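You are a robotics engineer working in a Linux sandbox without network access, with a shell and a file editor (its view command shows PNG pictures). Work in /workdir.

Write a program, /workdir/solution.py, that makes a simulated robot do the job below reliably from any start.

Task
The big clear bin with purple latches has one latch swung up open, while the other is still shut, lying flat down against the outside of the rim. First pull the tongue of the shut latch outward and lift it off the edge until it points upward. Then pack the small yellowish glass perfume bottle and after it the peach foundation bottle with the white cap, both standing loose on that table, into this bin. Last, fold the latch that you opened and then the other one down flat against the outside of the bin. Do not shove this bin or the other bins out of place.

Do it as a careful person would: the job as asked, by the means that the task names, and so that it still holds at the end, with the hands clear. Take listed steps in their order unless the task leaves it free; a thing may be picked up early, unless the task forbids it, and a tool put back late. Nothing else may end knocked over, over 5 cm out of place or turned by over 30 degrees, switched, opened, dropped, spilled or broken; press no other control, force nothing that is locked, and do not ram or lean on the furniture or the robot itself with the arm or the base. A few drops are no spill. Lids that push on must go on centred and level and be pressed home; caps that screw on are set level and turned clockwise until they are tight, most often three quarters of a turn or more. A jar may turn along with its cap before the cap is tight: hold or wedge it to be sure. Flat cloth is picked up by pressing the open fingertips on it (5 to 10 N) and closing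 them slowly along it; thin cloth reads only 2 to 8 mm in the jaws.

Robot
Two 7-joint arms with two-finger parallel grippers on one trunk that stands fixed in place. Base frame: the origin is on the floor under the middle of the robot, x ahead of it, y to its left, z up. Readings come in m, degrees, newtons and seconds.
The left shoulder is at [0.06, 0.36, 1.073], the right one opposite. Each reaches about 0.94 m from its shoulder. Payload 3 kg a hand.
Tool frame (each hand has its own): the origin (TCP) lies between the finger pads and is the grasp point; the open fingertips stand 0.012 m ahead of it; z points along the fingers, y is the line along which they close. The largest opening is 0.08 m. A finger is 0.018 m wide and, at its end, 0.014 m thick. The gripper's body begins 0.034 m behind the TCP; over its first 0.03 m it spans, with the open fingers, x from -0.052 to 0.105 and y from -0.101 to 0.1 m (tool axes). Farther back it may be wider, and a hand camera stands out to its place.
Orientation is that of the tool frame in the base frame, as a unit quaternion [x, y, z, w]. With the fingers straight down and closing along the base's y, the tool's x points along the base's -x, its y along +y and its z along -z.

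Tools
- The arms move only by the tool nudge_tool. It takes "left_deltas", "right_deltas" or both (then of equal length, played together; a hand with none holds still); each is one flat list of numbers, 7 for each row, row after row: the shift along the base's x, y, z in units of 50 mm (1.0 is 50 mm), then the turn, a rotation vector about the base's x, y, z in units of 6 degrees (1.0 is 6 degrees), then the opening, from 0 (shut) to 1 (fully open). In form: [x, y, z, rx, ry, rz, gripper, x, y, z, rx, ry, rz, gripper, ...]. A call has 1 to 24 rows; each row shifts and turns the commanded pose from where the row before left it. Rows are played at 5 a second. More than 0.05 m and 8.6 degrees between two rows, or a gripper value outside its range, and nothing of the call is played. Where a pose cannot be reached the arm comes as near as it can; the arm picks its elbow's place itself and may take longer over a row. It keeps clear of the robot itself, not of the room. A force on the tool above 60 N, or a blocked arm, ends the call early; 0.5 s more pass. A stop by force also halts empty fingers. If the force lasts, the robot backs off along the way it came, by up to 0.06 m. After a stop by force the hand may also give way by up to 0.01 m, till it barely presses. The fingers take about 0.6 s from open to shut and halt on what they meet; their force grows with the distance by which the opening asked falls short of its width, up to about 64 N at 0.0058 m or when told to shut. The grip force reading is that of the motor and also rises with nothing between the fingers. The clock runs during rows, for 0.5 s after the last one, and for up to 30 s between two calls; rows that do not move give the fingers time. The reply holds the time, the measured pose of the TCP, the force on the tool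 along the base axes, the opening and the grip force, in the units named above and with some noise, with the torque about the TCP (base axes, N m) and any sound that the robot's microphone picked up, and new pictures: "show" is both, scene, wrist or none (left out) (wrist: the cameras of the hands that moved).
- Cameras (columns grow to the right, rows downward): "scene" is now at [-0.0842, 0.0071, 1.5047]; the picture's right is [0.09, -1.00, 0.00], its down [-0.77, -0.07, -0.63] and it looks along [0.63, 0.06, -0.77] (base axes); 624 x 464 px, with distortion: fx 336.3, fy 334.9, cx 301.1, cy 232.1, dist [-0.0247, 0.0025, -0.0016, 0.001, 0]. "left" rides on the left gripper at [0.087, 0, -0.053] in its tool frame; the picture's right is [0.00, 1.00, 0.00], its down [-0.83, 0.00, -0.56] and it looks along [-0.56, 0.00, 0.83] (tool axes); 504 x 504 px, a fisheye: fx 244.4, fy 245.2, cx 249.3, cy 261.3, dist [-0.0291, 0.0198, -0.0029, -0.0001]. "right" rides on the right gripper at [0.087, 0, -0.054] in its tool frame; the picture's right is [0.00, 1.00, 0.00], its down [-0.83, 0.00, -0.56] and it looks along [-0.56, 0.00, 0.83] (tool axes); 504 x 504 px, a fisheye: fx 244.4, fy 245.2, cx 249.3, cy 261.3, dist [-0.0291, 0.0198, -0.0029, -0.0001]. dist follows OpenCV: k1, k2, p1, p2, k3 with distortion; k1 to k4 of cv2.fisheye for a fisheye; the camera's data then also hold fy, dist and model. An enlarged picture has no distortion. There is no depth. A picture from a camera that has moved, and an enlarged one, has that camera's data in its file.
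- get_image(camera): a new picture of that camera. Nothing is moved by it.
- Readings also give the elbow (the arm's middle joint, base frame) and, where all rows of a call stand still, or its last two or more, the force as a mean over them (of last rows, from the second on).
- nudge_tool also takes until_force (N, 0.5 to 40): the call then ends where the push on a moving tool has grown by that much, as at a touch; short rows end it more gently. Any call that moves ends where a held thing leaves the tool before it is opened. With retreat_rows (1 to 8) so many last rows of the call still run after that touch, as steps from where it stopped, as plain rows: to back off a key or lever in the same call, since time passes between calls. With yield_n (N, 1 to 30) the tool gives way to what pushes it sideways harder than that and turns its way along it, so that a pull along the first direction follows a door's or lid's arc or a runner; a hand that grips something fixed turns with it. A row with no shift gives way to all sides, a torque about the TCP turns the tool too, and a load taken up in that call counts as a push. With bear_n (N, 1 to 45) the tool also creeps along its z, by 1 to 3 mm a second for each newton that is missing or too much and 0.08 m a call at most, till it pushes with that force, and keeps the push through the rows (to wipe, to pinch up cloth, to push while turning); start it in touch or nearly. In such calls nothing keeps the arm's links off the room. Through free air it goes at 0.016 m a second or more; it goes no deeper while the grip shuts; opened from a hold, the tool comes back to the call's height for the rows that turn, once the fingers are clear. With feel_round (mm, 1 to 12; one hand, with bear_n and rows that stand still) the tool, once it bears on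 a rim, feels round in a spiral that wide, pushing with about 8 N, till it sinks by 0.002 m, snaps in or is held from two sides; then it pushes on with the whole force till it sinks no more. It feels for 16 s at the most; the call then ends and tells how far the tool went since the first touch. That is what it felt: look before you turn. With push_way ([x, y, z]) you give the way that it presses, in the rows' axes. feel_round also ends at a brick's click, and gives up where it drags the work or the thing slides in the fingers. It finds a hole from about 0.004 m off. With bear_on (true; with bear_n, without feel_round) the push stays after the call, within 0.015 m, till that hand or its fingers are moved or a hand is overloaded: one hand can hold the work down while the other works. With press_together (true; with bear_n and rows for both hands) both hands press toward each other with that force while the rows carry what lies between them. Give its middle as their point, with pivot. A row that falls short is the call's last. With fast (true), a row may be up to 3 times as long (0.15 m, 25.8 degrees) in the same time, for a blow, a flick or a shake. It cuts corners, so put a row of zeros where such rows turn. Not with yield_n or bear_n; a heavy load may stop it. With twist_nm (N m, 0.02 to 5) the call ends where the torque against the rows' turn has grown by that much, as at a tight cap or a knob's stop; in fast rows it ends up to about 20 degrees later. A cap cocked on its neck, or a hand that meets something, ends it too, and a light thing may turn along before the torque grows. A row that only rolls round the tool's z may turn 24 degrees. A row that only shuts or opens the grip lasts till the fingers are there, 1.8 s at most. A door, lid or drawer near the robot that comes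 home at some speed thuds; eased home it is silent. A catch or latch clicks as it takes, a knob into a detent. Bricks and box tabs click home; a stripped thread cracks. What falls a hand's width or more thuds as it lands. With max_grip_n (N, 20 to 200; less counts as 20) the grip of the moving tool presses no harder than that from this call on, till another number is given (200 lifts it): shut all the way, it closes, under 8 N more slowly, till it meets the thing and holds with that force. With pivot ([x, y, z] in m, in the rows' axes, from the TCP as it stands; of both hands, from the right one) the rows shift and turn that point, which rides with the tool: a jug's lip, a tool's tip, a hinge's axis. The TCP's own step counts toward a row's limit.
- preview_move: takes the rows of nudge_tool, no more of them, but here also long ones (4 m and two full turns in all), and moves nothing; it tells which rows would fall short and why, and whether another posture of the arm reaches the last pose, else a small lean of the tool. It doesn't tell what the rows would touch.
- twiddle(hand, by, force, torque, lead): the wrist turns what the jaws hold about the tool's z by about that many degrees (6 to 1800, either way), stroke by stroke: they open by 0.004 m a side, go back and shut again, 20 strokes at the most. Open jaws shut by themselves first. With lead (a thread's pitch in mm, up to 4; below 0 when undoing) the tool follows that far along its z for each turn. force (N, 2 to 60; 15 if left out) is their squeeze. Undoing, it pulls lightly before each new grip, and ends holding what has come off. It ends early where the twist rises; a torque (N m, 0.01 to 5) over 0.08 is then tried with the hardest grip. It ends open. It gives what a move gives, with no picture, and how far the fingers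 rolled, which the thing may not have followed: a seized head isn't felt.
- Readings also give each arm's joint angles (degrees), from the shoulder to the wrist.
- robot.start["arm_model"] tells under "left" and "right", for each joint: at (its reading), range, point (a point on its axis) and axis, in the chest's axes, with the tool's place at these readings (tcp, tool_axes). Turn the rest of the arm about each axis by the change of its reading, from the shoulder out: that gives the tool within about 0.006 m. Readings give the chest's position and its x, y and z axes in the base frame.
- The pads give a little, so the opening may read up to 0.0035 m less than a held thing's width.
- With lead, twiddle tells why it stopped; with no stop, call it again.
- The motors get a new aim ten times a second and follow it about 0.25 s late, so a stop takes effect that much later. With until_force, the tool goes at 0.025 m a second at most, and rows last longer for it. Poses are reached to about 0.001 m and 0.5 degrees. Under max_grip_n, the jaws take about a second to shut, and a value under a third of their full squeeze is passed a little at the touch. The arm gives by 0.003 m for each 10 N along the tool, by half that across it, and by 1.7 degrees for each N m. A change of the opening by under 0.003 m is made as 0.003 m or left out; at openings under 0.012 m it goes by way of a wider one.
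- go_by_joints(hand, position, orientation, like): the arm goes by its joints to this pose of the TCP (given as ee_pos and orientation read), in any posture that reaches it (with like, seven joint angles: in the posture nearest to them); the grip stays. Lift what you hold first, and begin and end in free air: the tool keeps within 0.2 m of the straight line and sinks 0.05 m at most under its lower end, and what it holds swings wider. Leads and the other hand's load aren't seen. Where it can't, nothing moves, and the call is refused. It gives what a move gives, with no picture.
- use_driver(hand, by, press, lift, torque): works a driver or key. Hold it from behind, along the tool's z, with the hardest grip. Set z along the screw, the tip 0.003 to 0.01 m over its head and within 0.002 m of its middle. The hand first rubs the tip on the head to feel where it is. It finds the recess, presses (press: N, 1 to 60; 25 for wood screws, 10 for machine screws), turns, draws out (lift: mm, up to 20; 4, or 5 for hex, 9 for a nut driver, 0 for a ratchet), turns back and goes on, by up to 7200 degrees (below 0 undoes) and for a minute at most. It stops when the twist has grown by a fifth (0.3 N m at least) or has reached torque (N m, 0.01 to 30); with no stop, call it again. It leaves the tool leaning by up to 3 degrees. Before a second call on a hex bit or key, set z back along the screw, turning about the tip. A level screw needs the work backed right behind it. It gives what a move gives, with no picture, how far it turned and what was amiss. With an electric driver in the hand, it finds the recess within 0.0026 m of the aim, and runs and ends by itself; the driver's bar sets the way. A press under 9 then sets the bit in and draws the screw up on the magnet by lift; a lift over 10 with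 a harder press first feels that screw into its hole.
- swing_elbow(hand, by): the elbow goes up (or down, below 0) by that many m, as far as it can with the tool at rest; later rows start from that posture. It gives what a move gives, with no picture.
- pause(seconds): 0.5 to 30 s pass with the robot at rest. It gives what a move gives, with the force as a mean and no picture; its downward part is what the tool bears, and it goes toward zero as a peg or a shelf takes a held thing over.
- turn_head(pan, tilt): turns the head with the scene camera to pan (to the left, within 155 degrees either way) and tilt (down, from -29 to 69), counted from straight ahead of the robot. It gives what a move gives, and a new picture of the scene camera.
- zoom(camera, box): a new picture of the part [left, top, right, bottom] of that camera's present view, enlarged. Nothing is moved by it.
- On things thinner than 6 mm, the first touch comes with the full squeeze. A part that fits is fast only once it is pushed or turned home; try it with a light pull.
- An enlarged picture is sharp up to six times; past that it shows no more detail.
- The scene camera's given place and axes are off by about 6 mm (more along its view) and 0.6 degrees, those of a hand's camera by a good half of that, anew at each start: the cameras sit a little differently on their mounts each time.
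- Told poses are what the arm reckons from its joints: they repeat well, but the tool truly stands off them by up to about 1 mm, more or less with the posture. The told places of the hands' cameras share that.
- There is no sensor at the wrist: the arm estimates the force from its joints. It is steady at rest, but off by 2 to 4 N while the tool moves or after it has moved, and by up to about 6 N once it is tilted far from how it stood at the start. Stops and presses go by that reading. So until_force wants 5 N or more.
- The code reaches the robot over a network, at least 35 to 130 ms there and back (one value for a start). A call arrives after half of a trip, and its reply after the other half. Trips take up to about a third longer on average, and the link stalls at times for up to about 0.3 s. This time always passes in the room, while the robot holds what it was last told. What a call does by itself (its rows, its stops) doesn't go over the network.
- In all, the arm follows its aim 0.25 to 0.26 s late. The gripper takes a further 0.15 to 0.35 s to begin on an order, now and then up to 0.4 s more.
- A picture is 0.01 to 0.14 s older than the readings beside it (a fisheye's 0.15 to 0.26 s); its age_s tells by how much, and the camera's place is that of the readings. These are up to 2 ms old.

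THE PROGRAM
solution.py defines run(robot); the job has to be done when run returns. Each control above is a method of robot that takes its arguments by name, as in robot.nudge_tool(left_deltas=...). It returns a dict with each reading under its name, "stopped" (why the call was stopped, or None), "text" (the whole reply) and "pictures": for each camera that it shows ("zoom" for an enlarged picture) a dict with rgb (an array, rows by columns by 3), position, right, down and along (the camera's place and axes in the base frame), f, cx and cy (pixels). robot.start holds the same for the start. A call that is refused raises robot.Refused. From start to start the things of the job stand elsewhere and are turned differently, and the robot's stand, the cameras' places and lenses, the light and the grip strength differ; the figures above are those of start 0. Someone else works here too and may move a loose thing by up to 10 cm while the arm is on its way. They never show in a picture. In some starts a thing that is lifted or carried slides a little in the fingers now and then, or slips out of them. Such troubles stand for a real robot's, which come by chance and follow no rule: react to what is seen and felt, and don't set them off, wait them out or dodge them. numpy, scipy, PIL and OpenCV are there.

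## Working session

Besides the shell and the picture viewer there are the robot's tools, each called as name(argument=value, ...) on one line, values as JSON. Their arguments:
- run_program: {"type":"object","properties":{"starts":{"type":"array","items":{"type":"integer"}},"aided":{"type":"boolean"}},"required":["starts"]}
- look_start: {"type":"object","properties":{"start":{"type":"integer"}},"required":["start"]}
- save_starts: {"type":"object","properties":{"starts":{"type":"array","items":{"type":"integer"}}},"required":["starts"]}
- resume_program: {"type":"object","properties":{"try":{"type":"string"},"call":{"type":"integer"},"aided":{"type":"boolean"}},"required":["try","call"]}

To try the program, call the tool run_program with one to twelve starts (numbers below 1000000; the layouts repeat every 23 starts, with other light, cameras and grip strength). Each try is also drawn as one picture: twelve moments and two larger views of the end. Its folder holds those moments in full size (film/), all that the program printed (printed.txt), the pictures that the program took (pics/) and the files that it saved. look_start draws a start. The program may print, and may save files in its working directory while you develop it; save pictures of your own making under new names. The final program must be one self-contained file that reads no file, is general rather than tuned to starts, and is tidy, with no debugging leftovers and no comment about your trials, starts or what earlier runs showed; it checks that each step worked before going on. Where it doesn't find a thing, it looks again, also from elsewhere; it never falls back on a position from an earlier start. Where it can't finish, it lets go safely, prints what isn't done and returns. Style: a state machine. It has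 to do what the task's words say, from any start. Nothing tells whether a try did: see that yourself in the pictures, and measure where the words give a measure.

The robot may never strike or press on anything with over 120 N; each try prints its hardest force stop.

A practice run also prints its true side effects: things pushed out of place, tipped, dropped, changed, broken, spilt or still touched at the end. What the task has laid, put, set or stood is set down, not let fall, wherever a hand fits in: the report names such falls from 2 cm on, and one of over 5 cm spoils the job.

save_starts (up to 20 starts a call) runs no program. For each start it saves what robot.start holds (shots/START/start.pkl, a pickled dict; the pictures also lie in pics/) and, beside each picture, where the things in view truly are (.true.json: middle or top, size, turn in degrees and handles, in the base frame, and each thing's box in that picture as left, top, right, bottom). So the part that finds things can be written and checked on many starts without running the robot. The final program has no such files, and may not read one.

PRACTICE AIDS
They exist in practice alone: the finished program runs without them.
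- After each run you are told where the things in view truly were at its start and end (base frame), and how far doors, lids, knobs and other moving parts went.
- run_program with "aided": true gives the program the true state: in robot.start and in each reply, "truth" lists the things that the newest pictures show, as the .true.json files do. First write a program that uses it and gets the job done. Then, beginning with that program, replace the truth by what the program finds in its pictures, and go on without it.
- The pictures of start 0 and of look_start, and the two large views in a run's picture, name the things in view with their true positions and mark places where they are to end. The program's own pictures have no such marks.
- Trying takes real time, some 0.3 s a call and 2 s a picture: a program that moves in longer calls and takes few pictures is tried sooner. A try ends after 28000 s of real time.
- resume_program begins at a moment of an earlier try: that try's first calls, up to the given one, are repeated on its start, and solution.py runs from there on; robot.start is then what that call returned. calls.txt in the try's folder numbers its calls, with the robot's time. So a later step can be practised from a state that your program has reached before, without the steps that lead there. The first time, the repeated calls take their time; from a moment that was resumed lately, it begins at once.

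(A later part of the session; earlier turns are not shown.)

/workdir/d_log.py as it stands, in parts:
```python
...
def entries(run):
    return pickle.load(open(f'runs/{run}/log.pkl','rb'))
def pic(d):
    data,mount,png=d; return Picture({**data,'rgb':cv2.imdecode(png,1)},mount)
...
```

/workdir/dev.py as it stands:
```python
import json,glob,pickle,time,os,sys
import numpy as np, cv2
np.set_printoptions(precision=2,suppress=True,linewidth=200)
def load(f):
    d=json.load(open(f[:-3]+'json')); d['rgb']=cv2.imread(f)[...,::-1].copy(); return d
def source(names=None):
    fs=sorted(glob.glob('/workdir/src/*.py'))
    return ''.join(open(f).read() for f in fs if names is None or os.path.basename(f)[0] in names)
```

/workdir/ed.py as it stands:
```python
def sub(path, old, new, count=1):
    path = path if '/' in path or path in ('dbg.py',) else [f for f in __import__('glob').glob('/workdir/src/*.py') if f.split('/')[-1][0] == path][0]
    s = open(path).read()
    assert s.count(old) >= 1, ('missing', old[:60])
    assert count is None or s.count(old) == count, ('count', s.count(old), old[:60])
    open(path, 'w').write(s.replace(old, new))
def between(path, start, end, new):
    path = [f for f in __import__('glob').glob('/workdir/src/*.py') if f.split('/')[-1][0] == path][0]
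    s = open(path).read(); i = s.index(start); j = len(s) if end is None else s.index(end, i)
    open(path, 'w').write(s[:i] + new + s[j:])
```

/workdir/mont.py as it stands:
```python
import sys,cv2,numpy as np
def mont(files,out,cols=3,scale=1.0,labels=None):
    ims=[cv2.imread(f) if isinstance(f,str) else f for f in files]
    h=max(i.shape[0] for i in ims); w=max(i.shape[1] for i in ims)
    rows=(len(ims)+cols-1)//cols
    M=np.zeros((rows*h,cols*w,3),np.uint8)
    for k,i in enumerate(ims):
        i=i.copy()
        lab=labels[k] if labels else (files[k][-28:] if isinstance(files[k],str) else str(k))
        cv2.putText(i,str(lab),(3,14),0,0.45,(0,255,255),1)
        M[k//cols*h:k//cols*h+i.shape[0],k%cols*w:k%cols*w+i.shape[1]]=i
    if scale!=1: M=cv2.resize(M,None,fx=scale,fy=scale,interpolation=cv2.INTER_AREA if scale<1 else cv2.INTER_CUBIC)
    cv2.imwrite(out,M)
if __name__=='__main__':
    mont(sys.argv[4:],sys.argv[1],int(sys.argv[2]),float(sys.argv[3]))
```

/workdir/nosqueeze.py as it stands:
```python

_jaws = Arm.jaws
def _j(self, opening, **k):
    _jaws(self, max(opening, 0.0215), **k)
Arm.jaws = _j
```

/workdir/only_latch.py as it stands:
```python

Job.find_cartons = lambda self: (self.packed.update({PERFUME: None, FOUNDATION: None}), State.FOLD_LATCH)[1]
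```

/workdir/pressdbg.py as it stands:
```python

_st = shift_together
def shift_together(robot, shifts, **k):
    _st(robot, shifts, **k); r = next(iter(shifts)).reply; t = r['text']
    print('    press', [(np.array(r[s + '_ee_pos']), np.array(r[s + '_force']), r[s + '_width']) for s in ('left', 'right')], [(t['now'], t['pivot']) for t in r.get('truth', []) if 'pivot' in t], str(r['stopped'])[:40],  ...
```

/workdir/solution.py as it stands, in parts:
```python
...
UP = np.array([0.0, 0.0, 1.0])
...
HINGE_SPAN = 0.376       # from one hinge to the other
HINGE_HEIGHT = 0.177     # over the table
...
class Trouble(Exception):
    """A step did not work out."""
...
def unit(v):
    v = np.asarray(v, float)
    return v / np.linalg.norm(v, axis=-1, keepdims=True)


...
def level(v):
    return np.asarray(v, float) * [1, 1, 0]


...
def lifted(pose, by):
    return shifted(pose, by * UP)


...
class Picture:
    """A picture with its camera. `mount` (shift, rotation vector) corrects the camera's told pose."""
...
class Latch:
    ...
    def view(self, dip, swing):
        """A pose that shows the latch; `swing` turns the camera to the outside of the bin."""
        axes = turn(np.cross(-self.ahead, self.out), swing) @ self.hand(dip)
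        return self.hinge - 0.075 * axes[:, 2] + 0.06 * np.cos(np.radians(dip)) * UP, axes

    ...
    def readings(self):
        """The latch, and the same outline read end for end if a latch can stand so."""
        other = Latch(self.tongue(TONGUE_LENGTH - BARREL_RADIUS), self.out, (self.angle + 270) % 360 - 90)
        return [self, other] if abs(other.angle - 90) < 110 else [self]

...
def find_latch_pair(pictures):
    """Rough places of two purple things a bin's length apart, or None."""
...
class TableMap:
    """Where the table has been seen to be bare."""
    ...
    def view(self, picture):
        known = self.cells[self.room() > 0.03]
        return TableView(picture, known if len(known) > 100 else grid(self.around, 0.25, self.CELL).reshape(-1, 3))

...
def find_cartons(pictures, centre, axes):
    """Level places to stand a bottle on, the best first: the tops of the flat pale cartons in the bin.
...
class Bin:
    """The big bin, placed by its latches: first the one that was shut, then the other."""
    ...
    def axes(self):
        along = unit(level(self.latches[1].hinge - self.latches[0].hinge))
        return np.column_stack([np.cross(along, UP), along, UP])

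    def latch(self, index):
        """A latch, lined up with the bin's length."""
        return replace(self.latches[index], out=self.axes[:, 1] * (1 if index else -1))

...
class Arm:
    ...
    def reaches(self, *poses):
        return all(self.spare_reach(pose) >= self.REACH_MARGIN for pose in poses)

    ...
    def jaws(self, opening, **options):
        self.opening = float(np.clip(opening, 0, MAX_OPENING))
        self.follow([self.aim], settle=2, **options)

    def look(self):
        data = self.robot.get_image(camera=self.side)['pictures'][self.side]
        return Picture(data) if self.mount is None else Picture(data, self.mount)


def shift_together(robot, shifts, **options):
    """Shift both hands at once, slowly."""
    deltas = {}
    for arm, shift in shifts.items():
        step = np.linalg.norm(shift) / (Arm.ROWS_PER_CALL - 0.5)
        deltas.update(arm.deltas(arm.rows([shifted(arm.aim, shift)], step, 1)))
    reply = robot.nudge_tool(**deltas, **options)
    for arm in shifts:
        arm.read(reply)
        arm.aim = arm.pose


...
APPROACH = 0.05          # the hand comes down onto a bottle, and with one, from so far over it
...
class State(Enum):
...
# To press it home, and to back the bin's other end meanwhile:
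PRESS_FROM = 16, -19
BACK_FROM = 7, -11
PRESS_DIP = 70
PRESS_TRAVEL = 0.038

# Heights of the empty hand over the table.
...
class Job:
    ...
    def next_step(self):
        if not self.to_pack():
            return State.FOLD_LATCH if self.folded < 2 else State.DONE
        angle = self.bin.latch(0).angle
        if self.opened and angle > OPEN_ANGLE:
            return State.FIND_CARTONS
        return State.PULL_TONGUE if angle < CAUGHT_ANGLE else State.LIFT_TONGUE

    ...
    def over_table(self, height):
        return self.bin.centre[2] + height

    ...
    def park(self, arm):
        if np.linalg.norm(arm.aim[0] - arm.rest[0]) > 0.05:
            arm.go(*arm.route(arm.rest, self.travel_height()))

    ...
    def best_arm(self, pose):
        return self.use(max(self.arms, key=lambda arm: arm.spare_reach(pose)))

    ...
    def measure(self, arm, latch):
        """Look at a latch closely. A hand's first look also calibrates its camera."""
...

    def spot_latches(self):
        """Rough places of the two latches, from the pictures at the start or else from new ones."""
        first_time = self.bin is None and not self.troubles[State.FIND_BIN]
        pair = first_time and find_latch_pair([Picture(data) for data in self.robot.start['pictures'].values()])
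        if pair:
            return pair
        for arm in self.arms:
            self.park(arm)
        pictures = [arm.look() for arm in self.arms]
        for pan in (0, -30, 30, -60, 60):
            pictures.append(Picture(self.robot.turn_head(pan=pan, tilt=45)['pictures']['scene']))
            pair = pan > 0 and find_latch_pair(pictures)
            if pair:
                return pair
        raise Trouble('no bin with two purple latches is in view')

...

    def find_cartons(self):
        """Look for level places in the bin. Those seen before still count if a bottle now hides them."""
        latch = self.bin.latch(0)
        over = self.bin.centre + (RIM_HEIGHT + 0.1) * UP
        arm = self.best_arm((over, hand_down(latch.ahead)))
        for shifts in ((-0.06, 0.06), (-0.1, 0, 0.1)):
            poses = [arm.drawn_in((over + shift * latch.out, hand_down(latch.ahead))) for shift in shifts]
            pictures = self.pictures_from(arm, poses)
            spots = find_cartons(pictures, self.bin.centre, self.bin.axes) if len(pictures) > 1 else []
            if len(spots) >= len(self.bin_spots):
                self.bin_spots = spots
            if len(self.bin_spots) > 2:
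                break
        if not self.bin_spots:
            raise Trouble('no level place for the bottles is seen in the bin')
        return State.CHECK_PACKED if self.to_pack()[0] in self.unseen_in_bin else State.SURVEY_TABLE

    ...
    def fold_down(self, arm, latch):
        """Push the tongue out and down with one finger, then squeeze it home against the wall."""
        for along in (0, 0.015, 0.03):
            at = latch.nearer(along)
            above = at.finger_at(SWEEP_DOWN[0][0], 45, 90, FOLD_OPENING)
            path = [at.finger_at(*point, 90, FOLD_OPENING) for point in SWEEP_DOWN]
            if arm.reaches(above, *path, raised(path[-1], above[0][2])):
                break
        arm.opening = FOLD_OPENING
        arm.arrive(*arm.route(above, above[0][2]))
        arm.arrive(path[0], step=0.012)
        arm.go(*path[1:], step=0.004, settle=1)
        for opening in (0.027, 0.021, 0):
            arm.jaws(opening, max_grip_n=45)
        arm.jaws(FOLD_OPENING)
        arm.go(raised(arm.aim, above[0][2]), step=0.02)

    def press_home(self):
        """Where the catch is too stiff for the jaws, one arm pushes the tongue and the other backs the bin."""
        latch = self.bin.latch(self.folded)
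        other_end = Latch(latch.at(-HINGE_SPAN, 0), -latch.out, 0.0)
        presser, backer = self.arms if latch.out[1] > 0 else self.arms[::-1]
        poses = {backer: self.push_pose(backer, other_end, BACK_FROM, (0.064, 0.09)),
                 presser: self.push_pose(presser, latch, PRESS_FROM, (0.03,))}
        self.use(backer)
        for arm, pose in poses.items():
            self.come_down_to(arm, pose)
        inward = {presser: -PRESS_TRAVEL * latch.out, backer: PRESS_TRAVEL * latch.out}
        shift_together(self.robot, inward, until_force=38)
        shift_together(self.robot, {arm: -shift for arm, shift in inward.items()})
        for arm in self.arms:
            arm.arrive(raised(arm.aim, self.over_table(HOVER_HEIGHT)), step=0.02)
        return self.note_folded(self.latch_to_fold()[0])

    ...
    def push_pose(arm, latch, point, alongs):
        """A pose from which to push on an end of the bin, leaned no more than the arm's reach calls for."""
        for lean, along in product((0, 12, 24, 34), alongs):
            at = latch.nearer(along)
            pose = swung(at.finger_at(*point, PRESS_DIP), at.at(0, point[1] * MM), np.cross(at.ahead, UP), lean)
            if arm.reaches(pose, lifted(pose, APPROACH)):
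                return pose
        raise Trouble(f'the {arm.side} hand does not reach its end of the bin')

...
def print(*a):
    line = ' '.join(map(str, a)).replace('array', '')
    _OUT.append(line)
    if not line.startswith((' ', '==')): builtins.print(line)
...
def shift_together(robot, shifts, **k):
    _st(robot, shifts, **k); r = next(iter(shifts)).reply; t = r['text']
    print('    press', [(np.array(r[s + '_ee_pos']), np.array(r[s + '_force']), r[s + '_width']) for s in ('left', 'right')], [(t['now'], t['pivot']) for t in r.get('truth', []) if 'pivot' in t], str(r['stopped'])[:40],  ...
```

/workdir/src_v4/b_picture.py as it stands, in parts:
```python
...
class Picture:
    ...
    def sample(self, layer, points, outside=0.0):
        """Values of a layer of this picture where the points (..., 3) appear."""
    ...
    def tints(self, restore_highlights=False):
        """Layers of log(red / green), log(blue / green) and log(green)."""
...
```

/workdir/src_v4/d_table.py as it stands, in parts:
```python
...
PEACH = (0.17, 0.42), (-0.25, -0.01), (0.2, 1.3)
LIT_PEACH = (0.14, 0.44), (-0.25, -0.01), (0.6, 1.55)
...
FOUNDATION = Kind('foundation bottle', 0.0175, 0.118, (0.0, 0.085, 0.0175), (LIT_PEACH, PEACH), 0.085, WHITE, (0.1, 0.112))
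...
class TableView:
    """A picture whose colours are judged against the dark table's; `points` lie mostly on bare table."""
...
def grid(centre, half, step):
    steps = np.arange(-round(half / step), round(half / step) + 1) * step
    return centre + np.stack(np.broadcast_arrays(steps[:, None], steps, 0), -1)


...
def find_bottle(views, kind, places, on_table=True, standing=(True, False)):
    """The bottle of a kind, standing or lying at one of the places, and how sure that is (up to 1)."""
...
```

View /workdir/v/a.png

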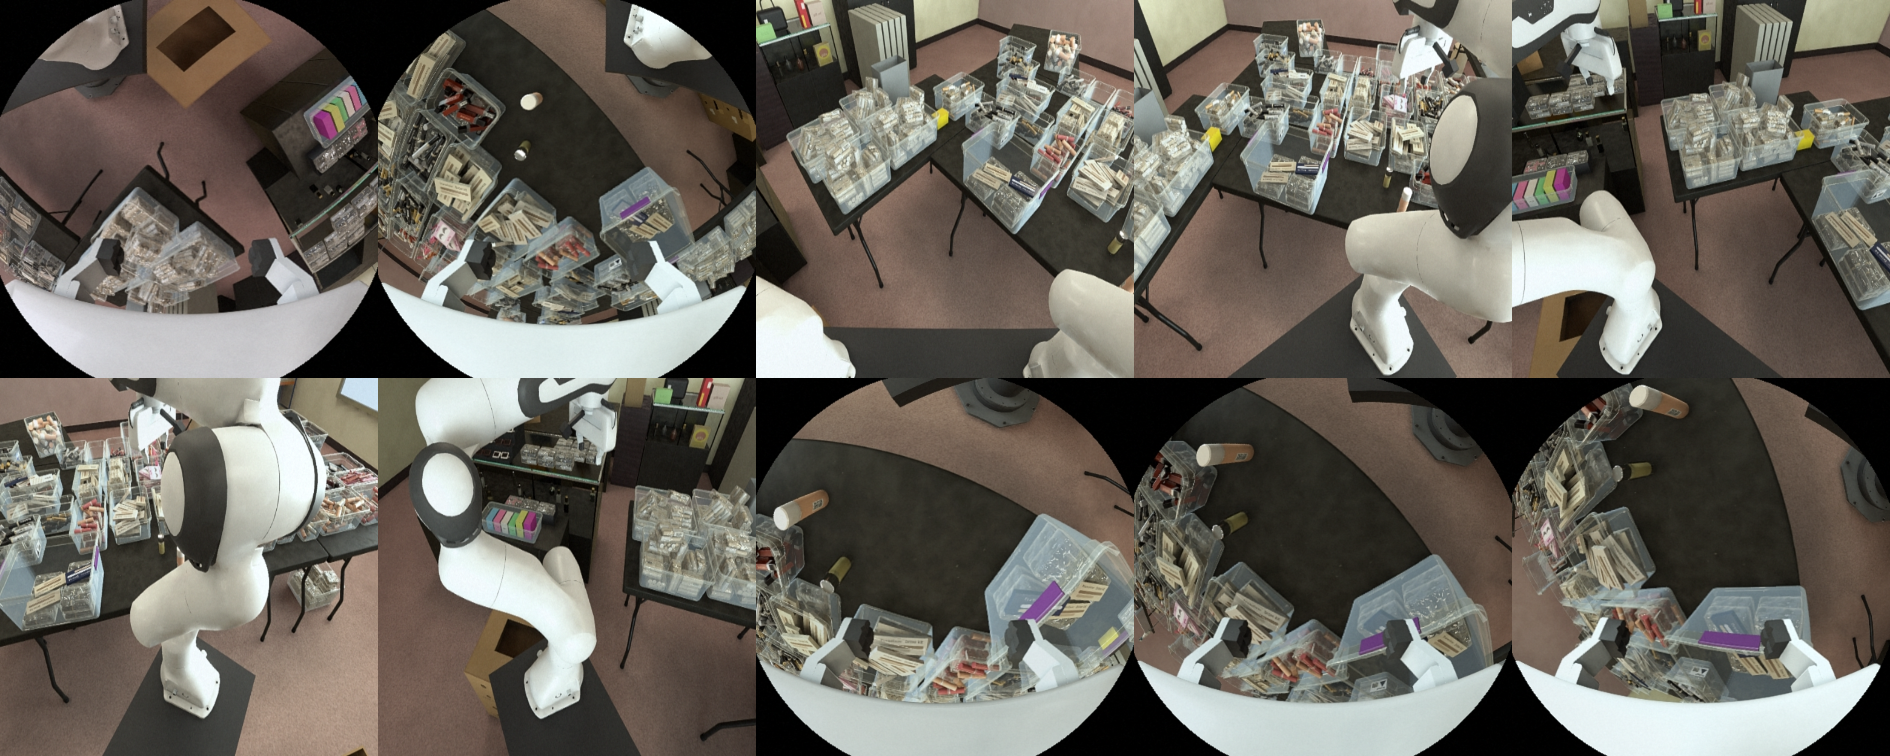

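```bash
cd /workdir && awk '$2>157 && $2<200' runs/036_start2301/calls.txt | tr '\n' ';'; cat > e16.py <<'EOF'

np.set_printoptions(precision=1,suppress=True,linewidth=200)
def run(robot):
    r=robot.start
    d=np.array([-0.07,1,0])*0.04
    for i in range(20):
        print(2*i,np.array(r['left_force']),np.array(r['right_force']),'%.1f %.1f'%(r['left_ee_pos'][1]*1000,r['right_ee_pos'][1]*1000),[t['now'] for t in r.get('truth',[]) if 'pivot' in t], r['text'][r['text'].find('ound')-1:][:20] if 'ound' in r['text'] else '')
        if abs(r['left_force'][1])>46: break
        r=robot.nudge_tool(left_deltas=[*-d,0,0,0,1],right_deltas=[*d,0,0,0,1])
EOF
cat src/*.py e16.py > solution.py
```

```text
130 158.0 s nudge_tool;131 158.1 s get_image;132 161.6 s nudge_tool;133 164.6 s nudge_tool;134 169.9 s nudge_tool;135 170.9 s nudge_tool;136 175.1 s nudge_tool;137 180.1 s nudge_tool;138 185.4 s nudge_tool;139 187.0 s nudge_tool;140 188.6 s nudge_tool;141 194.1 s nudge_tool;142 194.2 s preview_move;143 195.4 s nudge_tool;144 198.9 s nudge_tool;145 199.0 s get_image;146 199.1 s preview_move;
```

resume_program(try="036_start2301", call=136, aided=true)

```text
start 2301: the program ran to its end; ended at 191 s after 20 calls; force stops 1, the hardest at 66 N; side effects: bin latched is still touched; bin latched latch1 is still touched; picture: runs/037_start2301/film.png
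truly, at the start (base frame, m): purple bin latch middle [0.72, 0.071, 0.918], turned to 0.0 degrees (shut 0.0, open 180.0); slim perfume bottle middle [0.638, 0.015, 0.794], turned -141.0 degrees; brow kit bin middle [0.707, 0.259, 0.839], turned 4.0 degrees; peach foundation bottle middle [0.599, -0.31, 0.808], turned 139.0 degrees; purple bin latch middle [0.693, 0.446, 0.934], turned to 180.0 degrees (shut 0.0, open 180.0); cream brow kit middle [0.662, 0.32, 0.795], turned 112.0 degrees; mascara bag middle [0.647, 0.338, 0.771], turned 95.0 degrees
truly, at the end (base frame, m): purple bin latch middle [0.729, 0.075, 0.918], turned to -0.0 degrees (shut 0.0, open 180.0); slim perfume bottle middle [0.638, 0.015, 0.794], turned -141.0 degrees; brow kit bin middle [0.709, 0.262, 0.839], turned 6.0 degrees; peach foundation bottle middle [0.599, -0.31, 0.808], turned 139.0 degrees; purple bin latch middle [0.69, 0.449, 0.934], turned to 180.0 degrees (shut 0.0, open 180.0); navy brow kit middle [0.75, 0.176, 0.831], turned 114.0 degrees; mascara bag middle [0.665, 0.171, 0.807], turned 93.0 degrees; mascara bag middle [0.772, 0.18, 0.807], turned 96.0 degrees; cream brow kit middle [0.663, 0.321, 0.795], turned 113.0 degrees; mascara bag middle [0.664, 0.172, 0.771], turned 95.0 degrees; mascara bag middle [0.647, 0.337, 0.771], turned 96.0 degrees; mascara bag middle [0.772, 0.182, 0.771], turned 96.0 degrees; cream brow kit middle [0.735, 0.317, 0.795], turned 117.0 degrees; mascara bag middle [0.756, 0.349, 0.771], turned 96.0 degrees; blush lip balm middle [0.914, 0.145, 0.842], turned -4.0 degrees; blush lip balm middle [0.941, 0.117, 0.842], turned 166.0 degrees
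truly, parts that move: purple bin latch turns from 0 (shut) to 180 (open) degrees: 0 at the start, 0 to 0.1 on the way, 0.1 at the end; purple bin latch turns from 0 (shut) to 180 (open) degrees: 180 at the start, 180 to 180 on the way, 180 at the end; purple bin latch turns from 0 (shut) to 180 (open) degrees: 24.9 at the start, 15.7 to 180 on the way, 15.7 at the end; purple bin latch turns from 0 (shut) to 180 (open) degrees: 180 at the start, 180 to 180 on the way, 180 at the end; purple bin latch turns from 0 (shut) to 180 (open) degrees: 11.3 at the start, 10.9 to 11.5 on the way, 10.9 at the end; purple bin latch turns from 0 (shut) to 180 (open) degrees: 180 at the start, 180 to 180 on the way, 180 at the end; purple bin latch turns from 0 (shut) to 180 (open) degrees: 10.4 at the start, 10.4 to 10.4 on the way, 10.4 at the end; purple bin latch turns from 0 (shut) to 180 (open) degrees: 10 at the start, 10 to 10 on the way, 10 at the end
0 [ 1.6  2.1 -0.1] [-0.8  0.4  0. ] 419.0 91.3 [11.5, 180.0] 
2 [1.2 2.8 1. ] [0.4 0.2 0. ] 417.6 92.4 [11.5, 180.0] 
4 [0.6 3.2 1. ] [ 1.5  1.5 -0.4] 415.5 95.1 [11.5, 180.0] 
6 [0.7 4.  0.3] [ 1.6  1.1 -0.3] 413.6 96.6 [11.5, 180.0] 
8 [0.5 2.8 1. ] [-0.2  0.3  0.1] 411.2 98.9 [11.5, 180.0] 
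10 [ 0.4  3.4 -0.6] [-0.1  0.8 -0.3] 409.5 100.9 [11.5, 180.0] 
12 [ 0.1  6.1 -1.2] [ 1.3 -0.3  1.3] 408.8 102.2 [11.2, 180.0] 
14 [-0.3  9.  -1.7] [-0.3 -2.9  1. ] 408.7 102.5 [10.9, 180.0] 
16 [-0.7 12.2 -2.2] [ 0.2 -7.8  0.5] 408.3 102.8 [10.4, 180.0] 
18 [-1.3 15.8 -2.5] [ -1.6 -12.3   0.5] 407.7 102.9 [10.0, 180.0] 
20 [-1.6 18.7 -2.9] [ -2.  -15.5   0.7] 407.4 103.1 [9.5, 180.0] 
22 [-2.1 21.8 -3.3] [ -0.4 -18.6   0.8] 407.1 103.0 [9.1, 180.0] 
24 [-2.9 26.3 -3.6] [  1.1 -21.6   0.8] 406.9 103.2 [8.8, 180.0] 
26 [-4.  29.4 -3.7] [  1.4 -26.1  -0.7] 406.4 103.2 [8.2, 180.0] 
28 [-4.  32.2 -4.3] [  1.8 -28.8  -0.1] 406.2 103.4 [7.9, 180.0] 
30 [-4.6 35.5 -5.2] [  3.3 -32.2  -0.1] 405.6 103.4 [7.5, 180.0] 
32 [-4.8 37.7 -5.4] [  3.  -35.4   0.3] 405.3 103.8 [7.1, 180.0] 
34 [-1.   1.   0.6] [-2.6 -3.1  2.2] 404.5 104.8 [-0.0, 180.0] 
36 [-0.5  4.6 -0.4] [-2.9 -7.3  1.9] 404.5 105.1 [-0.0, 180.0] 
38 [-0.8  8.  -0.8] [ -1.7 -10.7   2.5] 404.3 105.0 [-0.0, 180.0]
```

```bash
cd /workdir && python3 - <<'EOF'
from ed import *
sub('j', "PRESS_FROM = 16, -19\n", "PRESS_FROM = 16, -23\n")
sub('j', "PRESS_TRAVEL = 0.038\n", "PRESS_TRAVELS = 0.034, 0.041, 0.044    # of each hand, attempt by attempt; the arms give by most of it\n")
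sub('j', """        inward = {presser: -PRESS_TRAVEL * latch.out, backer: PRESS_TRAVEL * latch.out}
        shift_together(self.robot, inward, until_force=38)
        shift_together(self.robot, {arm: -shift for arm, shift in inward.items()})
""", """        outward = PRESS_TRAVELS[self.troubles[State.PRESS_HOME]] * latch.out
        shift_together(self.robot, {presser: -outward, backer: outward})
        shift_together(self.robot, {presser: outward, backer: -outward})
""")
sub('j', "            if arm.reaches(pose, lifted(pose, APPROACH)):\n                return pose", "            if arm.reaches(pose):\n                return pose")
sub('j', "arm.jaws(opening, max_grip_n=45)", "arm.jaws(opening, max_grip_n=55)")
sub('g', "def shift_together(robot, shifts, **options):", "def shift_together(robot, shifts):")
sub('g', "robot.nudge_tool(**deltas, **options)\n    for arm in shifts", "robot.nudge_tool(**deltas)\n    for arm in shifts")
between('j', "    def spot_latches(self):", "    def find_cartons(self):", '''    def expected_latches(self):
        """Rough places of the two latches: as last measured, or else as the first pictures show them."""
        if self.bin:
            return [latch.hinge for latch in self.bin.latches]
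        return find_latch_pair([Picture(data) for data in self.robot.start['pictures'].values()])

    def search_latches(self):
        """Rough places of the two latches, from new pictures."""
        for arm in self.arms:
            self.park(arm)
        pictures = [arm.look() for arm in self.arms]
        for pan in (0, -30, 30, -60, 60):
            pictures.append(Picture(self.robot.turn_head(pan=pan, tilt=45)['pictures']['scene']))
            pair = pan > 0 and find_latch_pair(pictures)
            if pair:
                return pair
        return None

    def measure_bin(self, pair):
        if not pair:
            raise Trouble('no bin with two purple latches is in view')
        pair = sorted(pair, key=lambda point: -point[1])
        latches = []
        for point, opposite in (pair, pair[::-1]):
            if self.bin:
                point = level(point) + self.over_table(HINGE_HEIGHT) * UP
            guess = Latch(point, unit(level(point - opposite)), 0.0)
            latches.append(self.measure(self.best_arm(guess.view(45, 0)), guess))
        latches = min(([first, second] for first in latches[0].readings() for second in latches[1].readings()),
                      key=lambda both: abs(both[0].hinge[2] - both[1].hinge[2]) > 0.008)
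        apart = latches[1].hinge - latches[0].hinge
        if abs(np.linalg.norm(apart) - HINGE_SPAN) > 0.012 or abs(apart[2]) > 0.008:
            raise Trouble('the purple things are not the latches of the big bin')
        if self.bin:
            return Bin(sorted(latches, key=lambda latch: -latch.out @ self.bin.latches[0].out))
        return Bin(sorted(latches, key=lambda latch: latch.angle))

    def find_bin(self):
        try:
            self.bin = self.measure_bin(self.expected_latches())
        except Trouble as trouble:
            print(f'Searching for the bin, since {trouble}.')
            self.bin = self.measure_bin(self.search_latches())
        self.table = self.table or TableMap(self.bin.centre - 0.42 * self.bin.axes[:, 1])
        return self.next_step()

''')
EOF
cat src/*.py > solution.py; cat t_pair.py; cat d_log.py; OMP_NUM_THREADS=1 python3 d_log.py 033_start2301 | tail -25
```

```text
import pickle,time
exec(''.join(open(f'src/{n}.py').read() for n in ['a_base','b_picture','c_latch']))
from tr2 import truth as tr
for s in range(26):
    T,a,b,u,v=tr(s); st=pickle.load(open(f'shots/{s}/start.pkl','rb'))
    t=time.time(); P=find_latch_pair([Picture(d) for d in st['pictures'].values()])
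    if P is None: print(s,None); continue
    P=sorted(P,key=lambda p:p[1])
    print(s,np.round((P[0]-a)*1000),np.round((P[1]-b)*1000),round(time.time()-t,2))
from dev import *
from mont import mont
exec(source('abcde'))
def entries(run):
    return pickle.load(open(f'runs/{run}/log.pkl','rb'))
def pic(d):
    data,mount,png=d; return Picture({**data,'rgb':cv2.imdecode(png,1)},mount)
def kind_of(e): return PERFUME if 'perf' in e[1] else FOUNDATION
def draw(p,kind,base,axis,col=(0,255,0),im=None):
    if im is None: im=np.ascontiguousarray(p.rgb[...,::-1].astype(np.uint8))
    fr=np.linalg.svd(axis[None])[2]; ring=heading(np.arange(0,360,20))[:,:2]@fr[1:]
    for lo,hi,r in [kind.band,(kind.cap_from,kind.height,0.016)]:
        px=p.project(np.vstack([base+lo*axis+r*ring,base+hi*axis+r*ring]))
        cv2.polylines(im,[cv2.convexHull((px*8).astype(np.int32))],True,col,1,cv2.LINE_AA,3)
    return im
if __name__=='__main__':
    E=entries(sys.argv[1]); ims=[];labs=[]
    if len(sys.argv)==2:
        for i,e in enumerate(E): print(i,e[1],len(e[2]),e[4],round(e[6],2))
        sys.exit()
    for i in map(int,sys.argv[2:]):
        e=E[i]
        for d in e[2]:
            p=pic(d); ims.append((draw(p,kind_of(e),*e[5]) if e[5] else p.rgb[...,::-1].astype(np.uint8))[:430].copy()); labs.append(f'{i} {e[6]:.2f}')
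    mont(ims,'v/a.png',3,1.0 if len(ims)<=6 else 0.8,labs)
8 foundation bottle 3 True 0.8
9 foundation bottle 3 True 0.83
10 foundation bottle 1 True 0.69
11 foundation bottle 3 False 0.22
12 foundation bottle 3 False 0.17
13 foundation bottle 3 False 0.25
14 foundation bottle 3 False 0.19
15 foundation bottle 3 False 0.29
16 foundation bottle 3 False 0.28
17 foundation bottle 3 False 0.29
18 foundation bottle 3 False 0.27
19 foundation bottle 3 True 0.1
20 foundation bottle 3 True 0.12
21 foundation bottle 3 True 0.12
22 foundation bottle 3 True 0.17
23 foundation bottle 2 True 0.04
24 foundation bottle 3 True 0.07
25 foundation bottle 3 False 0.3
26 foundation bottle 3 False 0.11
27 foundation bottle 3 False 0.29
28 foundation bottle 3 False 0.23
29 foundation bottle 3 False 0.26
30 foundation bottle 3 False 0.26
31 foundation bottle 3 False 0.26
32 foundation bottle 3 False 0.26
```

```bash
cd /workdir && cat src/d_table.py
```

```text
# ---------------------------------------------------------------- finding the bottles and free places

# Colours: ranges of log(red / green), log(blue / green) and log(green), against the table's.
TABLE_COLOUR = (-0.04, 0.04), (-0.08, 0.06), (-0.5, 0.3)
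OLIVE = (-0.03, 0.18), (-0.6, -0.25), (0.0, 0.85)
LIT_OLIVE = (-0.03, 0.18), (-0.6, -0.22), (0.5, 1.45)
PEACH = (0.17, 0.42), (-0.25, -0.01), (0.2, 1.3)
LIT_PEACH = (0.14, 0.44), (-0.25, -0.01), (0.6, 1.55)
WHITE = (-0.14, 0.08), (-0.07, 0.22), (0.9, 3.0)
SILVER = (-0.09, 0.1), (-0.08, 0.2), (0.45, 3.0)
COLOUR_SLACK = 0.08, 0.08, 0.2


@dataclass(frozen=True)
class Kind:
    """What a bottle looks like. Heights count from its base."""
    name: str
    radius: float
    height: float
    band: tuple          # the coloured part: from, to, radius
    colours: tuple       # of that part: lying, when it faces the light, and standing
    cap_from: float
    cap_colour: tuple
    grips: tuple         # where to hold it: safely, and at a pinch


PERFUME = Kind('perfume bottle', 0.0185, 0.09, (0.004, 0.057, 0.015), (LIT_OLIVE, OLIVE), 0.066, SILVER, (0.065, 0.085))
FOUNDATION = Kind('foundation bottle', 0.0175, 0.118, (0.0, 0.085, 0.0175), (LIT_PEACH, PEACH), 0.085, WHITE, (0.1, 0.112))


@dataclass
class Bottle:
    kind: Kind
    base: np.ndarray
    axis: np.ndarray

    @property
    def standing(self):
        return bool(self.axis[2] > 0.5)

    @property
    def middle(self):
        return self.base + self.axis * self.kind.height / 2


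class TableView:
    """A picture whose colours are judged against the dark table's; `points` lie mostly on bare table."""

    def __init__(self, picture, points):
        self.picture = picture
        self.sample = picture.sample
        self.usable = picture.unobstructed()
        tints = picture.tints(restore_highlights=True)
        points = points[self.sample(self.usable, points) > 0.99]
        seen = np.column_stack([self.sample(tints[..., i], points) for i in range(3)])
        if len(seen) < 30:
            seen = tints[self.usable > 0]
        dark = np.sort(seen[:, 2])[len(seen) // 5]
        self.tints = tints - np.median(seen[np.abs(seen[:, 2] - dark) < 0.25], axis=0)
        self.layers = {}

    def match(self, colour, points):
        """How well the picture shows a colour at the points, from 0 to 1."""
        if colour not in self.layers:
            low, high = np.transpose(colour)
            fits = np.minimum(self.tints - low, high - self.tints) / COLOUR_SLACK + 1
            self.layers[colour] = np.clip(fits, 0, 1).min(2) * self.usable
        return self.sample(self.layers[colour], points)


def grid(centre, half, step):
    steps = np.arange(-round(half / step), round(half / step) + 1) * step
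    return centre + np.stack(np.broadcast_arrays(steps[:, None], steps, 0), -1)


def bottle_evidence(view, kind, bases, axes, on_table):
    """For each trial place of a bottle: how well a view bears it out, and how much that view can tell."""
    low, high, radius = kind.band
    upright = bool(axes[0, 2] > 0.5)
    sight = view.picture.eye - (bases + axes * (low + high) / 2)
    distance = np.linalg.norm(sight, axis=1)
    blur = 0.001 + 0.006 * np.median(distance)
    side = np.cross(axes, unit(sight)) + 1e-9
    slant = np.linalg.norm(side, axis=1)
    frame = np.stack([axes, unit(side), np.cross(unit(side), axes)], 1)
    stretch = 1 / np.maximum(slant, 0.25)[:, None]
    slope = (unit(sight) * axes).sum(1)[:, None] * stretch

    def share(colour, part, fractions, offsets):
        """Mean match over points along a part of the bottle's outline, at offsets from its middle line."""
        fractions, offsets = np.reshape(fractions, (-1, 1, 1)), np.array(offsets)
        depth = np.sqrt(np.maximum(radius ** 2 - offsets ** 2, 0))
        first = low + np.minimum(2 * depth * slope, 0)
        last = np.clip(high + 2 * depth * slope, high, kind.cap_from)
        margin = blur * stretch
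        start, stop = {'band': (first + margin, last - margin),
                       'past': (first - margin, last + margin),
                       'cap': (kind.cap_from, kind.height),
                       'top': (kind.height, kind.height)}[part]
        if part == 'top':
            depth = depth * (1 - 2 * fractions)
        local = np.stack(np.broadcast_arrays(start + fractions * (stop - start), offsets, depth), -1)
        return view.match(colour, bases[:, None] + local @ frame).mean((0, 2))

    along = np.linspace(0, 1, 6)
    middle = (-radius / 2, 0, radius / 2)
    flanks = [sign * (radius + blur + np.array([0, 0.006])) for sign in (-1, 1)]
    colour = kind.colours[upright]
    inside = share(colour, 'band', along, (0.0025 - radius, *middle, radius - 0.0025))
    beside = np.maximum(*(share(colour, 'band', along, flank) for flank in flanks))
    past = share(colour, 'past', (0, 1), middle)
    cap = share(kind.cap_colour, 'top' if upright else 'cap', (0.2, 0.5, 0.8), middle)
    score = (inside - 0.8 * beside - 0.35 * past) * (0.55 + 0.45 * cap)
    if on_table:
        bare = np.maximum(*(share(TABLE_COLOUR, 'band', along[:3], 1.4 * flank) for flank in flanks))
        score *= 0.4 + 0.6 * bare
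    ends = bases[:, None] + np.array([[low], [high]]) * axes[:, None]
    weight = view.sample(view.usable, ends).min(1) * np.clip(2.5 * slant - 0.4, 0, 1) / distance
    return score, weight


def bottle_scores(views, kind, bases, axes, on_table=True):
    scores, weights = np.swapaxes([bottle_evidence(view, kind, bases, axes, on_table) for view in views], 0, 1)
    return (scores * weights).sum(0) / (weights.sum(0) + 0.3)


def find_bottle(views, kind, places, on_table=True, standing=(True, False)):
    """The bottle of a kind, standing or lying at one of the places, and how sure that is (up to 1)."""
    low, high, _ = kind.band
    middle = (low + high) / 2

    def poses(trials, upright):
        """Bases and axes for rows of x, y and bearing."""
        feet = np.column_stack([trials[:, :2], np.full(len(trials), places[0, 2])])
        if upright:
            return feet, np.tile(UP, (len(trials), 1))
        axes = heading(trials[:, 2])
        return feet + kind.radius * UP - middle * axes, axes

    def best(trials, upright):
        scores = bottle_scores(views, kind, *poses(trials, upright), on_table)
        return trials[np.argmax(scores)], scores.max()

    found, sure = None, 0.0
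    for upright in standing:
        middles = places + (middle if upright else kind.radius) * UP
        likely = sum(view.match(kind.colours[upright], middles) for view in views)
        if on_table:
            ring = middles[:, None] + 0.035 * heading(np.arange(0, 360, 45))
            near = likely > 0.3
            likely[near] *= 0.2 + sum(view.match(TABLE_COLOUR, ring[near]).mean(1) for view in views)
        picked = places[np.argsort(-likely)[:1500 if upright else 300]]
        bearings = [0] if upright else range(0, 360, 15)
        trial, score = best(np.array([(*place[:2], b) for place in picked for b in bearings]), upright)
        for step in (0.002, 0.0007):
            shifts = grid(np.zeros(3), 3 * step, step).reshape(-1, 3)
            spins = [0] if upright else np.arange(-3, 4) * step * 1500
            trial, score = best(np.vstack([trial + shifts + spin * UP for spin in spins]), upright)
        if score > sure + (0 if upright else 0.05):
            (base,), (axis,) = poses(trial[None], upright)
            found, sure = Bottle(kind, base, axis), score
    return found, sure


class TableMap:
    """Where the table has been seen to be bare."""

    CELL = 0.01

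    def __init__(self, around):
        self.around = around
        self.cells = grid(around, 1.0, self.CELL)
        self.bare = np.zeros(self.cells.shape[:2], np.uint8)

    def view(self, picture):
        known = self.cells[self.room() > 0.03]
        return TableView(picture, known if len(known) > 100 else grid(self.around, 0.25, self.CELL).reshape(-1, 3))

    def add(self, view):
        bare = (view.match(TABLE_COLOUR, self.cells) > 0.6).astype(np.uint8)
        self.bare |= cv2.morphologyEx(bare, cv2.MORPH_OPEN, np.ones((4, 4)))

    def at(self, layer, points):
        """Values of a layer of this map under the points (..., 3)."""
        index = np.round((points - self.cells[0, 0])[..., :2] / self.CELL).astype(int).clip(0, len(layer) - 1)
        return layer[index[..., 0], index[..., 1]]

    def clutter(self):
        """Cells that belong to anything wider than a bottle, or lie off the table."""
        wide = cv2.morphologyEx(1 - self.bare, cv2.MORPH_OPEN, np.ones((7, 7)))
        return 1 - max(blobs(wide == 0, 100), key=np.sum, default=wide == 0).astype(np.uint8)

    def room(self):
        """For each cell, how far the bare table extends around it; below 0, how far off the bare table is."""
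        clutter = self.clutter()
        inside, outside = (cv2.distanceTransform(mask, cv2.DIST_L2, 5) for mask in (1 - clutter, clutter))
        return (inside - outside) * self.CELL

    def obstacles(self):
        """Points in the bins that border on the bare table, which are wider at the top.

        What has no table between itself and the robot is not a bin, but the air before the table's edge.
        """
        room = self.room()
        inward = -unit(level(self.cells))
        air = ~np.any([self.at(room, self.cells + far * inward) > 0 for far in np.arange(0, 0.3, 0.02)], axis=0)
        apart = cv2.distanceTransform(((room > 0) | air).astype(np.uint8), cv2.DIST_L2, 5) * self.CELL
        return np.vstack([self.cells[(apart <= share * CLUTTER_FLARE) & (room > -0.07)] + share * CLUTTER_HEIGHT * UP
                          for share in np.linspace(0.2, 1, 5)])


def find_cartons(pictures, centre, axes):
    """Level places to stand a bottle on, the best first: the tops of the flat pale cartons in the bin.

    The far carton comes first, being harder to get at. Of a carton's ends, only that toward the wall counts:
    the other may overhang what the carton lies on.
    """
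    step = 0.002
    u, v = (np.arange(0.01 - half, half - 0.01, step) for half in BIN_HALF)
    floor = centre + u[:, None, None] * axes[:, 0] + v[:, None] * axes[:, 1]

    def paleness(picture, height):
        green = picture.sample(picture.rgb[..., 1], floor + height * UP)
        usual, bright = np.percentile(green, [50, 93])
        return np.clip(2.5 * (green - usual) / (bright - usual + 1) - 0.75, 0, 1)

    heights = np.arange(0.01, 0.075, 0.003)
    stacks = [np.array([paleness(picture, height) for picture in pictures]) for height in heights]
    index = np.argmax([stack.min(0).sum() / (stack.max(0).sum() + 1) for stack in stacks])
    pale = stacks[index].min(0).astype(np.float32)

    offsets = grid(np.zeros(3), 0.08, step)
    bearings = np.arange(0, 180, 3)
    fits = []
    for degrees in bearings:
        beyond = (np.abs(offsets @ turn(UP, degrees))[..., :2] - CARTON_HALF).max(2)
        face, edge, surround = beyond < 0, (beyond < 0) & (beyond > -0.008), (beyond > 0) & (beyond < 0.008)
        kernel = 0.5 * face / face.sum() + 0.5 * edge / edge.sum() - 0.7 * surround / surround.sum()
        fits.append(cv2.filter2D(pale, -1, kernel, borderType=cv2.BORDER_CONSTANT))
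    fits, middles, ends = np.array(fits), [], []
    while fits.max() > 0.55:
        k, i, j = np.unravel_index(np.argmax(fits), fits.shape)
        middle, carton_axes = floor[i, j] + heights[index] * UP, axes @ turn(UP, bearings[k])
        middles.append(middle)
        ends.append(middle + 0.04 * carton_axes[:, 0] * np.sign((middle - centre) @ carton_axes[:, 0]))
        fits[:, (np.abs((floor - middle) @ carton_axes[:, :2]) < 1.8 * CARTON_HALF).all(2)] = 0
    ahead = axes[:, 0] * np.sign(axes[:, 0] @ centre)
    return sorted(middles, key=lambda spot: -spot @ ahead) + ends
```

```bash
cd /workdir && OMP_NUM_THREADS=1 python3 d_log.py 033_start2301 11 15
```

```text
(no output)
```

View /workdir/v/a.png

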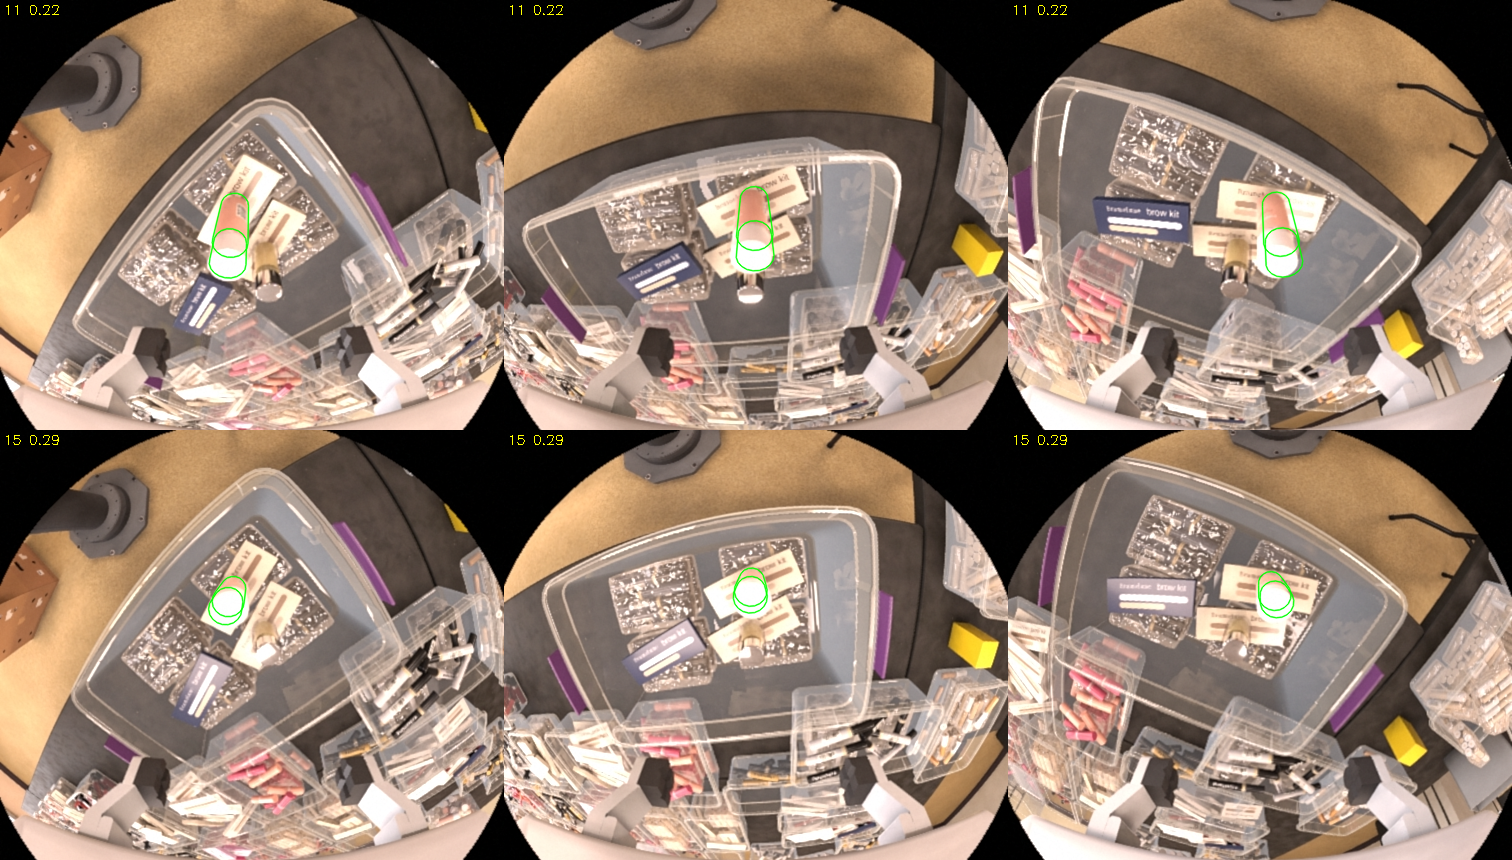

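```bash
cd /workdir && cat > t_inbin.py <<'EOF'
from d_log import *
import glob,multiprocessing as mp
np.set_printoptions(precision=2,suppress=True,linewidth=200)
ALT={'now':(LIT_PEACH,PEACH),'lit':(LIT_PEACH,LIT_PEACH),'hi':(((0.14,0.5),(-0.25,-0.01),(0.6,1.9)),((0.17,0.5),(-0.25,-0.01),(0.2,1.9)))}
def one(run):
    E=[e for e in entries(run) if not e[4]]
    out=[run]
    neg=[e for e in E if 'perf' in e[1]][:1]; pos=[e for e in E if 'foun' in e[1]][:1]
    for e in neg: out.append('perf %.2f'%e[6])
    for name,es in (('neg',neg),('pos',pos)):
        for e in es:
            views=[TableView(pic(d),e[7]) for d in e[2]]
            c=e[3].mean(0); places=grid(c,0.17,0.005).reshape(-1,3); places=places[np.linalg.norm(places-c,axis=1)<0.15]
            out.append(name+' '+' '.join('%.2f'%find_bottle(views,replace(FOUNDATION,colours=col),places,False)[1] for col in ALT.values()))
            if name=='pos':
                b,a=e[5]; out.append(str(np.median([[v.sample(v.tints[...,i],(b+0.035*a+0.015*unit(level(v.picture.eye-b)))[None])[0] for i in range(3)] for v in views],0)))
    return ' | '.join(out)
if __name__=='__main__':
    runs=sorted(f.split('/')[1] for a in sys.argv[1:] for f in glob.glob(f'runs/{a}*/log.pkl'))
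    with mp.Pool(2) as P: print('\n'.join(P.map(one,runs)))
EOF
OMP_NUM_THREADS=1 python3 t_inbin.py 024 025 033
```

```text
024_start23 | perf 0.63 | neg 0.04 0.06 0.04 | pos 0.45 0.07 0.45 | [ 0.38 -0.17  0.18]
024_start24 | perf 0.46 | neg 0.03 0.06 0.03 | pos 0.52 0.32 0.52 | [ 0.4  -0.21  0.47]
024_start25 | perf 0.65 | neg 0.12 0.11 0.12 | pos 0.57 0.39 0.64 | [ 0.33 -0.12  0.64]
024_start26 | perf 0.44 | neg 0.03 0.05 0.03 | pos 0.43 0.32 0.43 | [ 0.34 -0.32  0.7 ]
024_start27 | perf 0.69 | neg 0.13 0.13 0.13 | pos 0.59 0.28 0.59 | [ 0.05 -0.03  0.37]
024_start28
024_start29 | perf 0.75 | neg 0.04 0.05 0.04 | pos 0.79 0.60 0.79 | [ 0.29 -0.15  0.61]
024_start30 | perf 0.61 | neg 0.08 0.04 0.08 | pos 0.84 0.70 0.84 | [ 0.28 -0.17  0.72]
024_start31 | perf 0.71 | neg 0.08 0.07 0.08 | pos 0.63 0.47 0.65 | [ 0.36 -0.14  0.69]
024_start32 | perf 0.72 | neg 0.17 0.17 0.17 | pos 0.63 0.15 0.63 | [ 0.32 -0.14  0.47]
024_start33 | perf 0.38 | neg 0.13 0.10 0.13
024_start34 | perf 0.43 | neg 0.09 0.10 0.09 | pos 0.64 0.35 0.64 | [ 0.34 -0.23  0.54]
025_start35
025_start36
025_start37
025_start38
025_start39
025_start40
025_start41
025_start42
025_start43
025_start44
025_start45
033_start2300 | perf 0.76 | neg 0.14 0.09 0.14 | pos 0.46 0.14 0.48 | [ 0.43 -0.23  0.42]
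033_start2301 | perf 0.50 | neg 0.19 0.19 0.19 | pos 0.22 0.12 0.33 | [ 0.42 -0.16  0.43]
033_start2302 | perf 0.68 | neg 0.10 0.10 0.10 | pos 0.45 0.34 0.45 | [ 0.24 -0.18  1.15]
033_start2303 | perf 0.66 | neg 0.08 0.04 0.08 | pos 0.70 0.60 0.70 | [ 0.26 -0.18  0.71]
033_start2304 | perf 0.63 | neg 0.09 0.06 0.09 | pos 0.77 0.39 0.78 | [ 0.34 -0.13  0.62]
033_start2306 | perf 0.56 | neg 0.16 0.16 0.16 | pos 0.52 0.37 0.58 | [ 0.11 -0.08  0.89]
033_start2307 | perf 0.68 | neg 0.14 0.14 0.14 | pos 0.67 0.46 0.68 | [ 0.26 -0.14  0.63]
033_start2308 | perf 0.57 | neg 0.01 0.03 0.01 | pos 0.82 0.42 0.82 | [ 0.29 -0.24  0.38]
033_start2309 | perf 0.63 | neg 0.09 0.05 0.09 | pos 0.74 0.13 0.74 | [ 0.35 -0.22  0.38]
033_start2311 | perf 0.70 | neg 0.02 0.02 0.02 | pos 0.66 0.43 0.67 | [ 0.1  -0.05  0.65]
033_start2314 | perf 0.69 | neg 0.17 0.17 0.17 | pos 0.55 0.24 0.57 | [ 0.34 -0.16  0.52]
033_start2320 | perf 0.55 | neg 0.22 0.22 0.22 | pos 0.51 0.10 0.51 | [ 0.26 -0.12  0.41]
```

```bash
cd /workdir && sed -i 's/def shift_together(robot, shifts, \*\*k):/def shift_together(robot, shifts):/; s/_st(robot, shifts, \*\*k)/_st(robot, shifts)/' pressdbg.py && cat src/*.py dbg.py only_latch.py nosqueeze.py pressdbg.py > solution.py
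```

```text
(no output)
```

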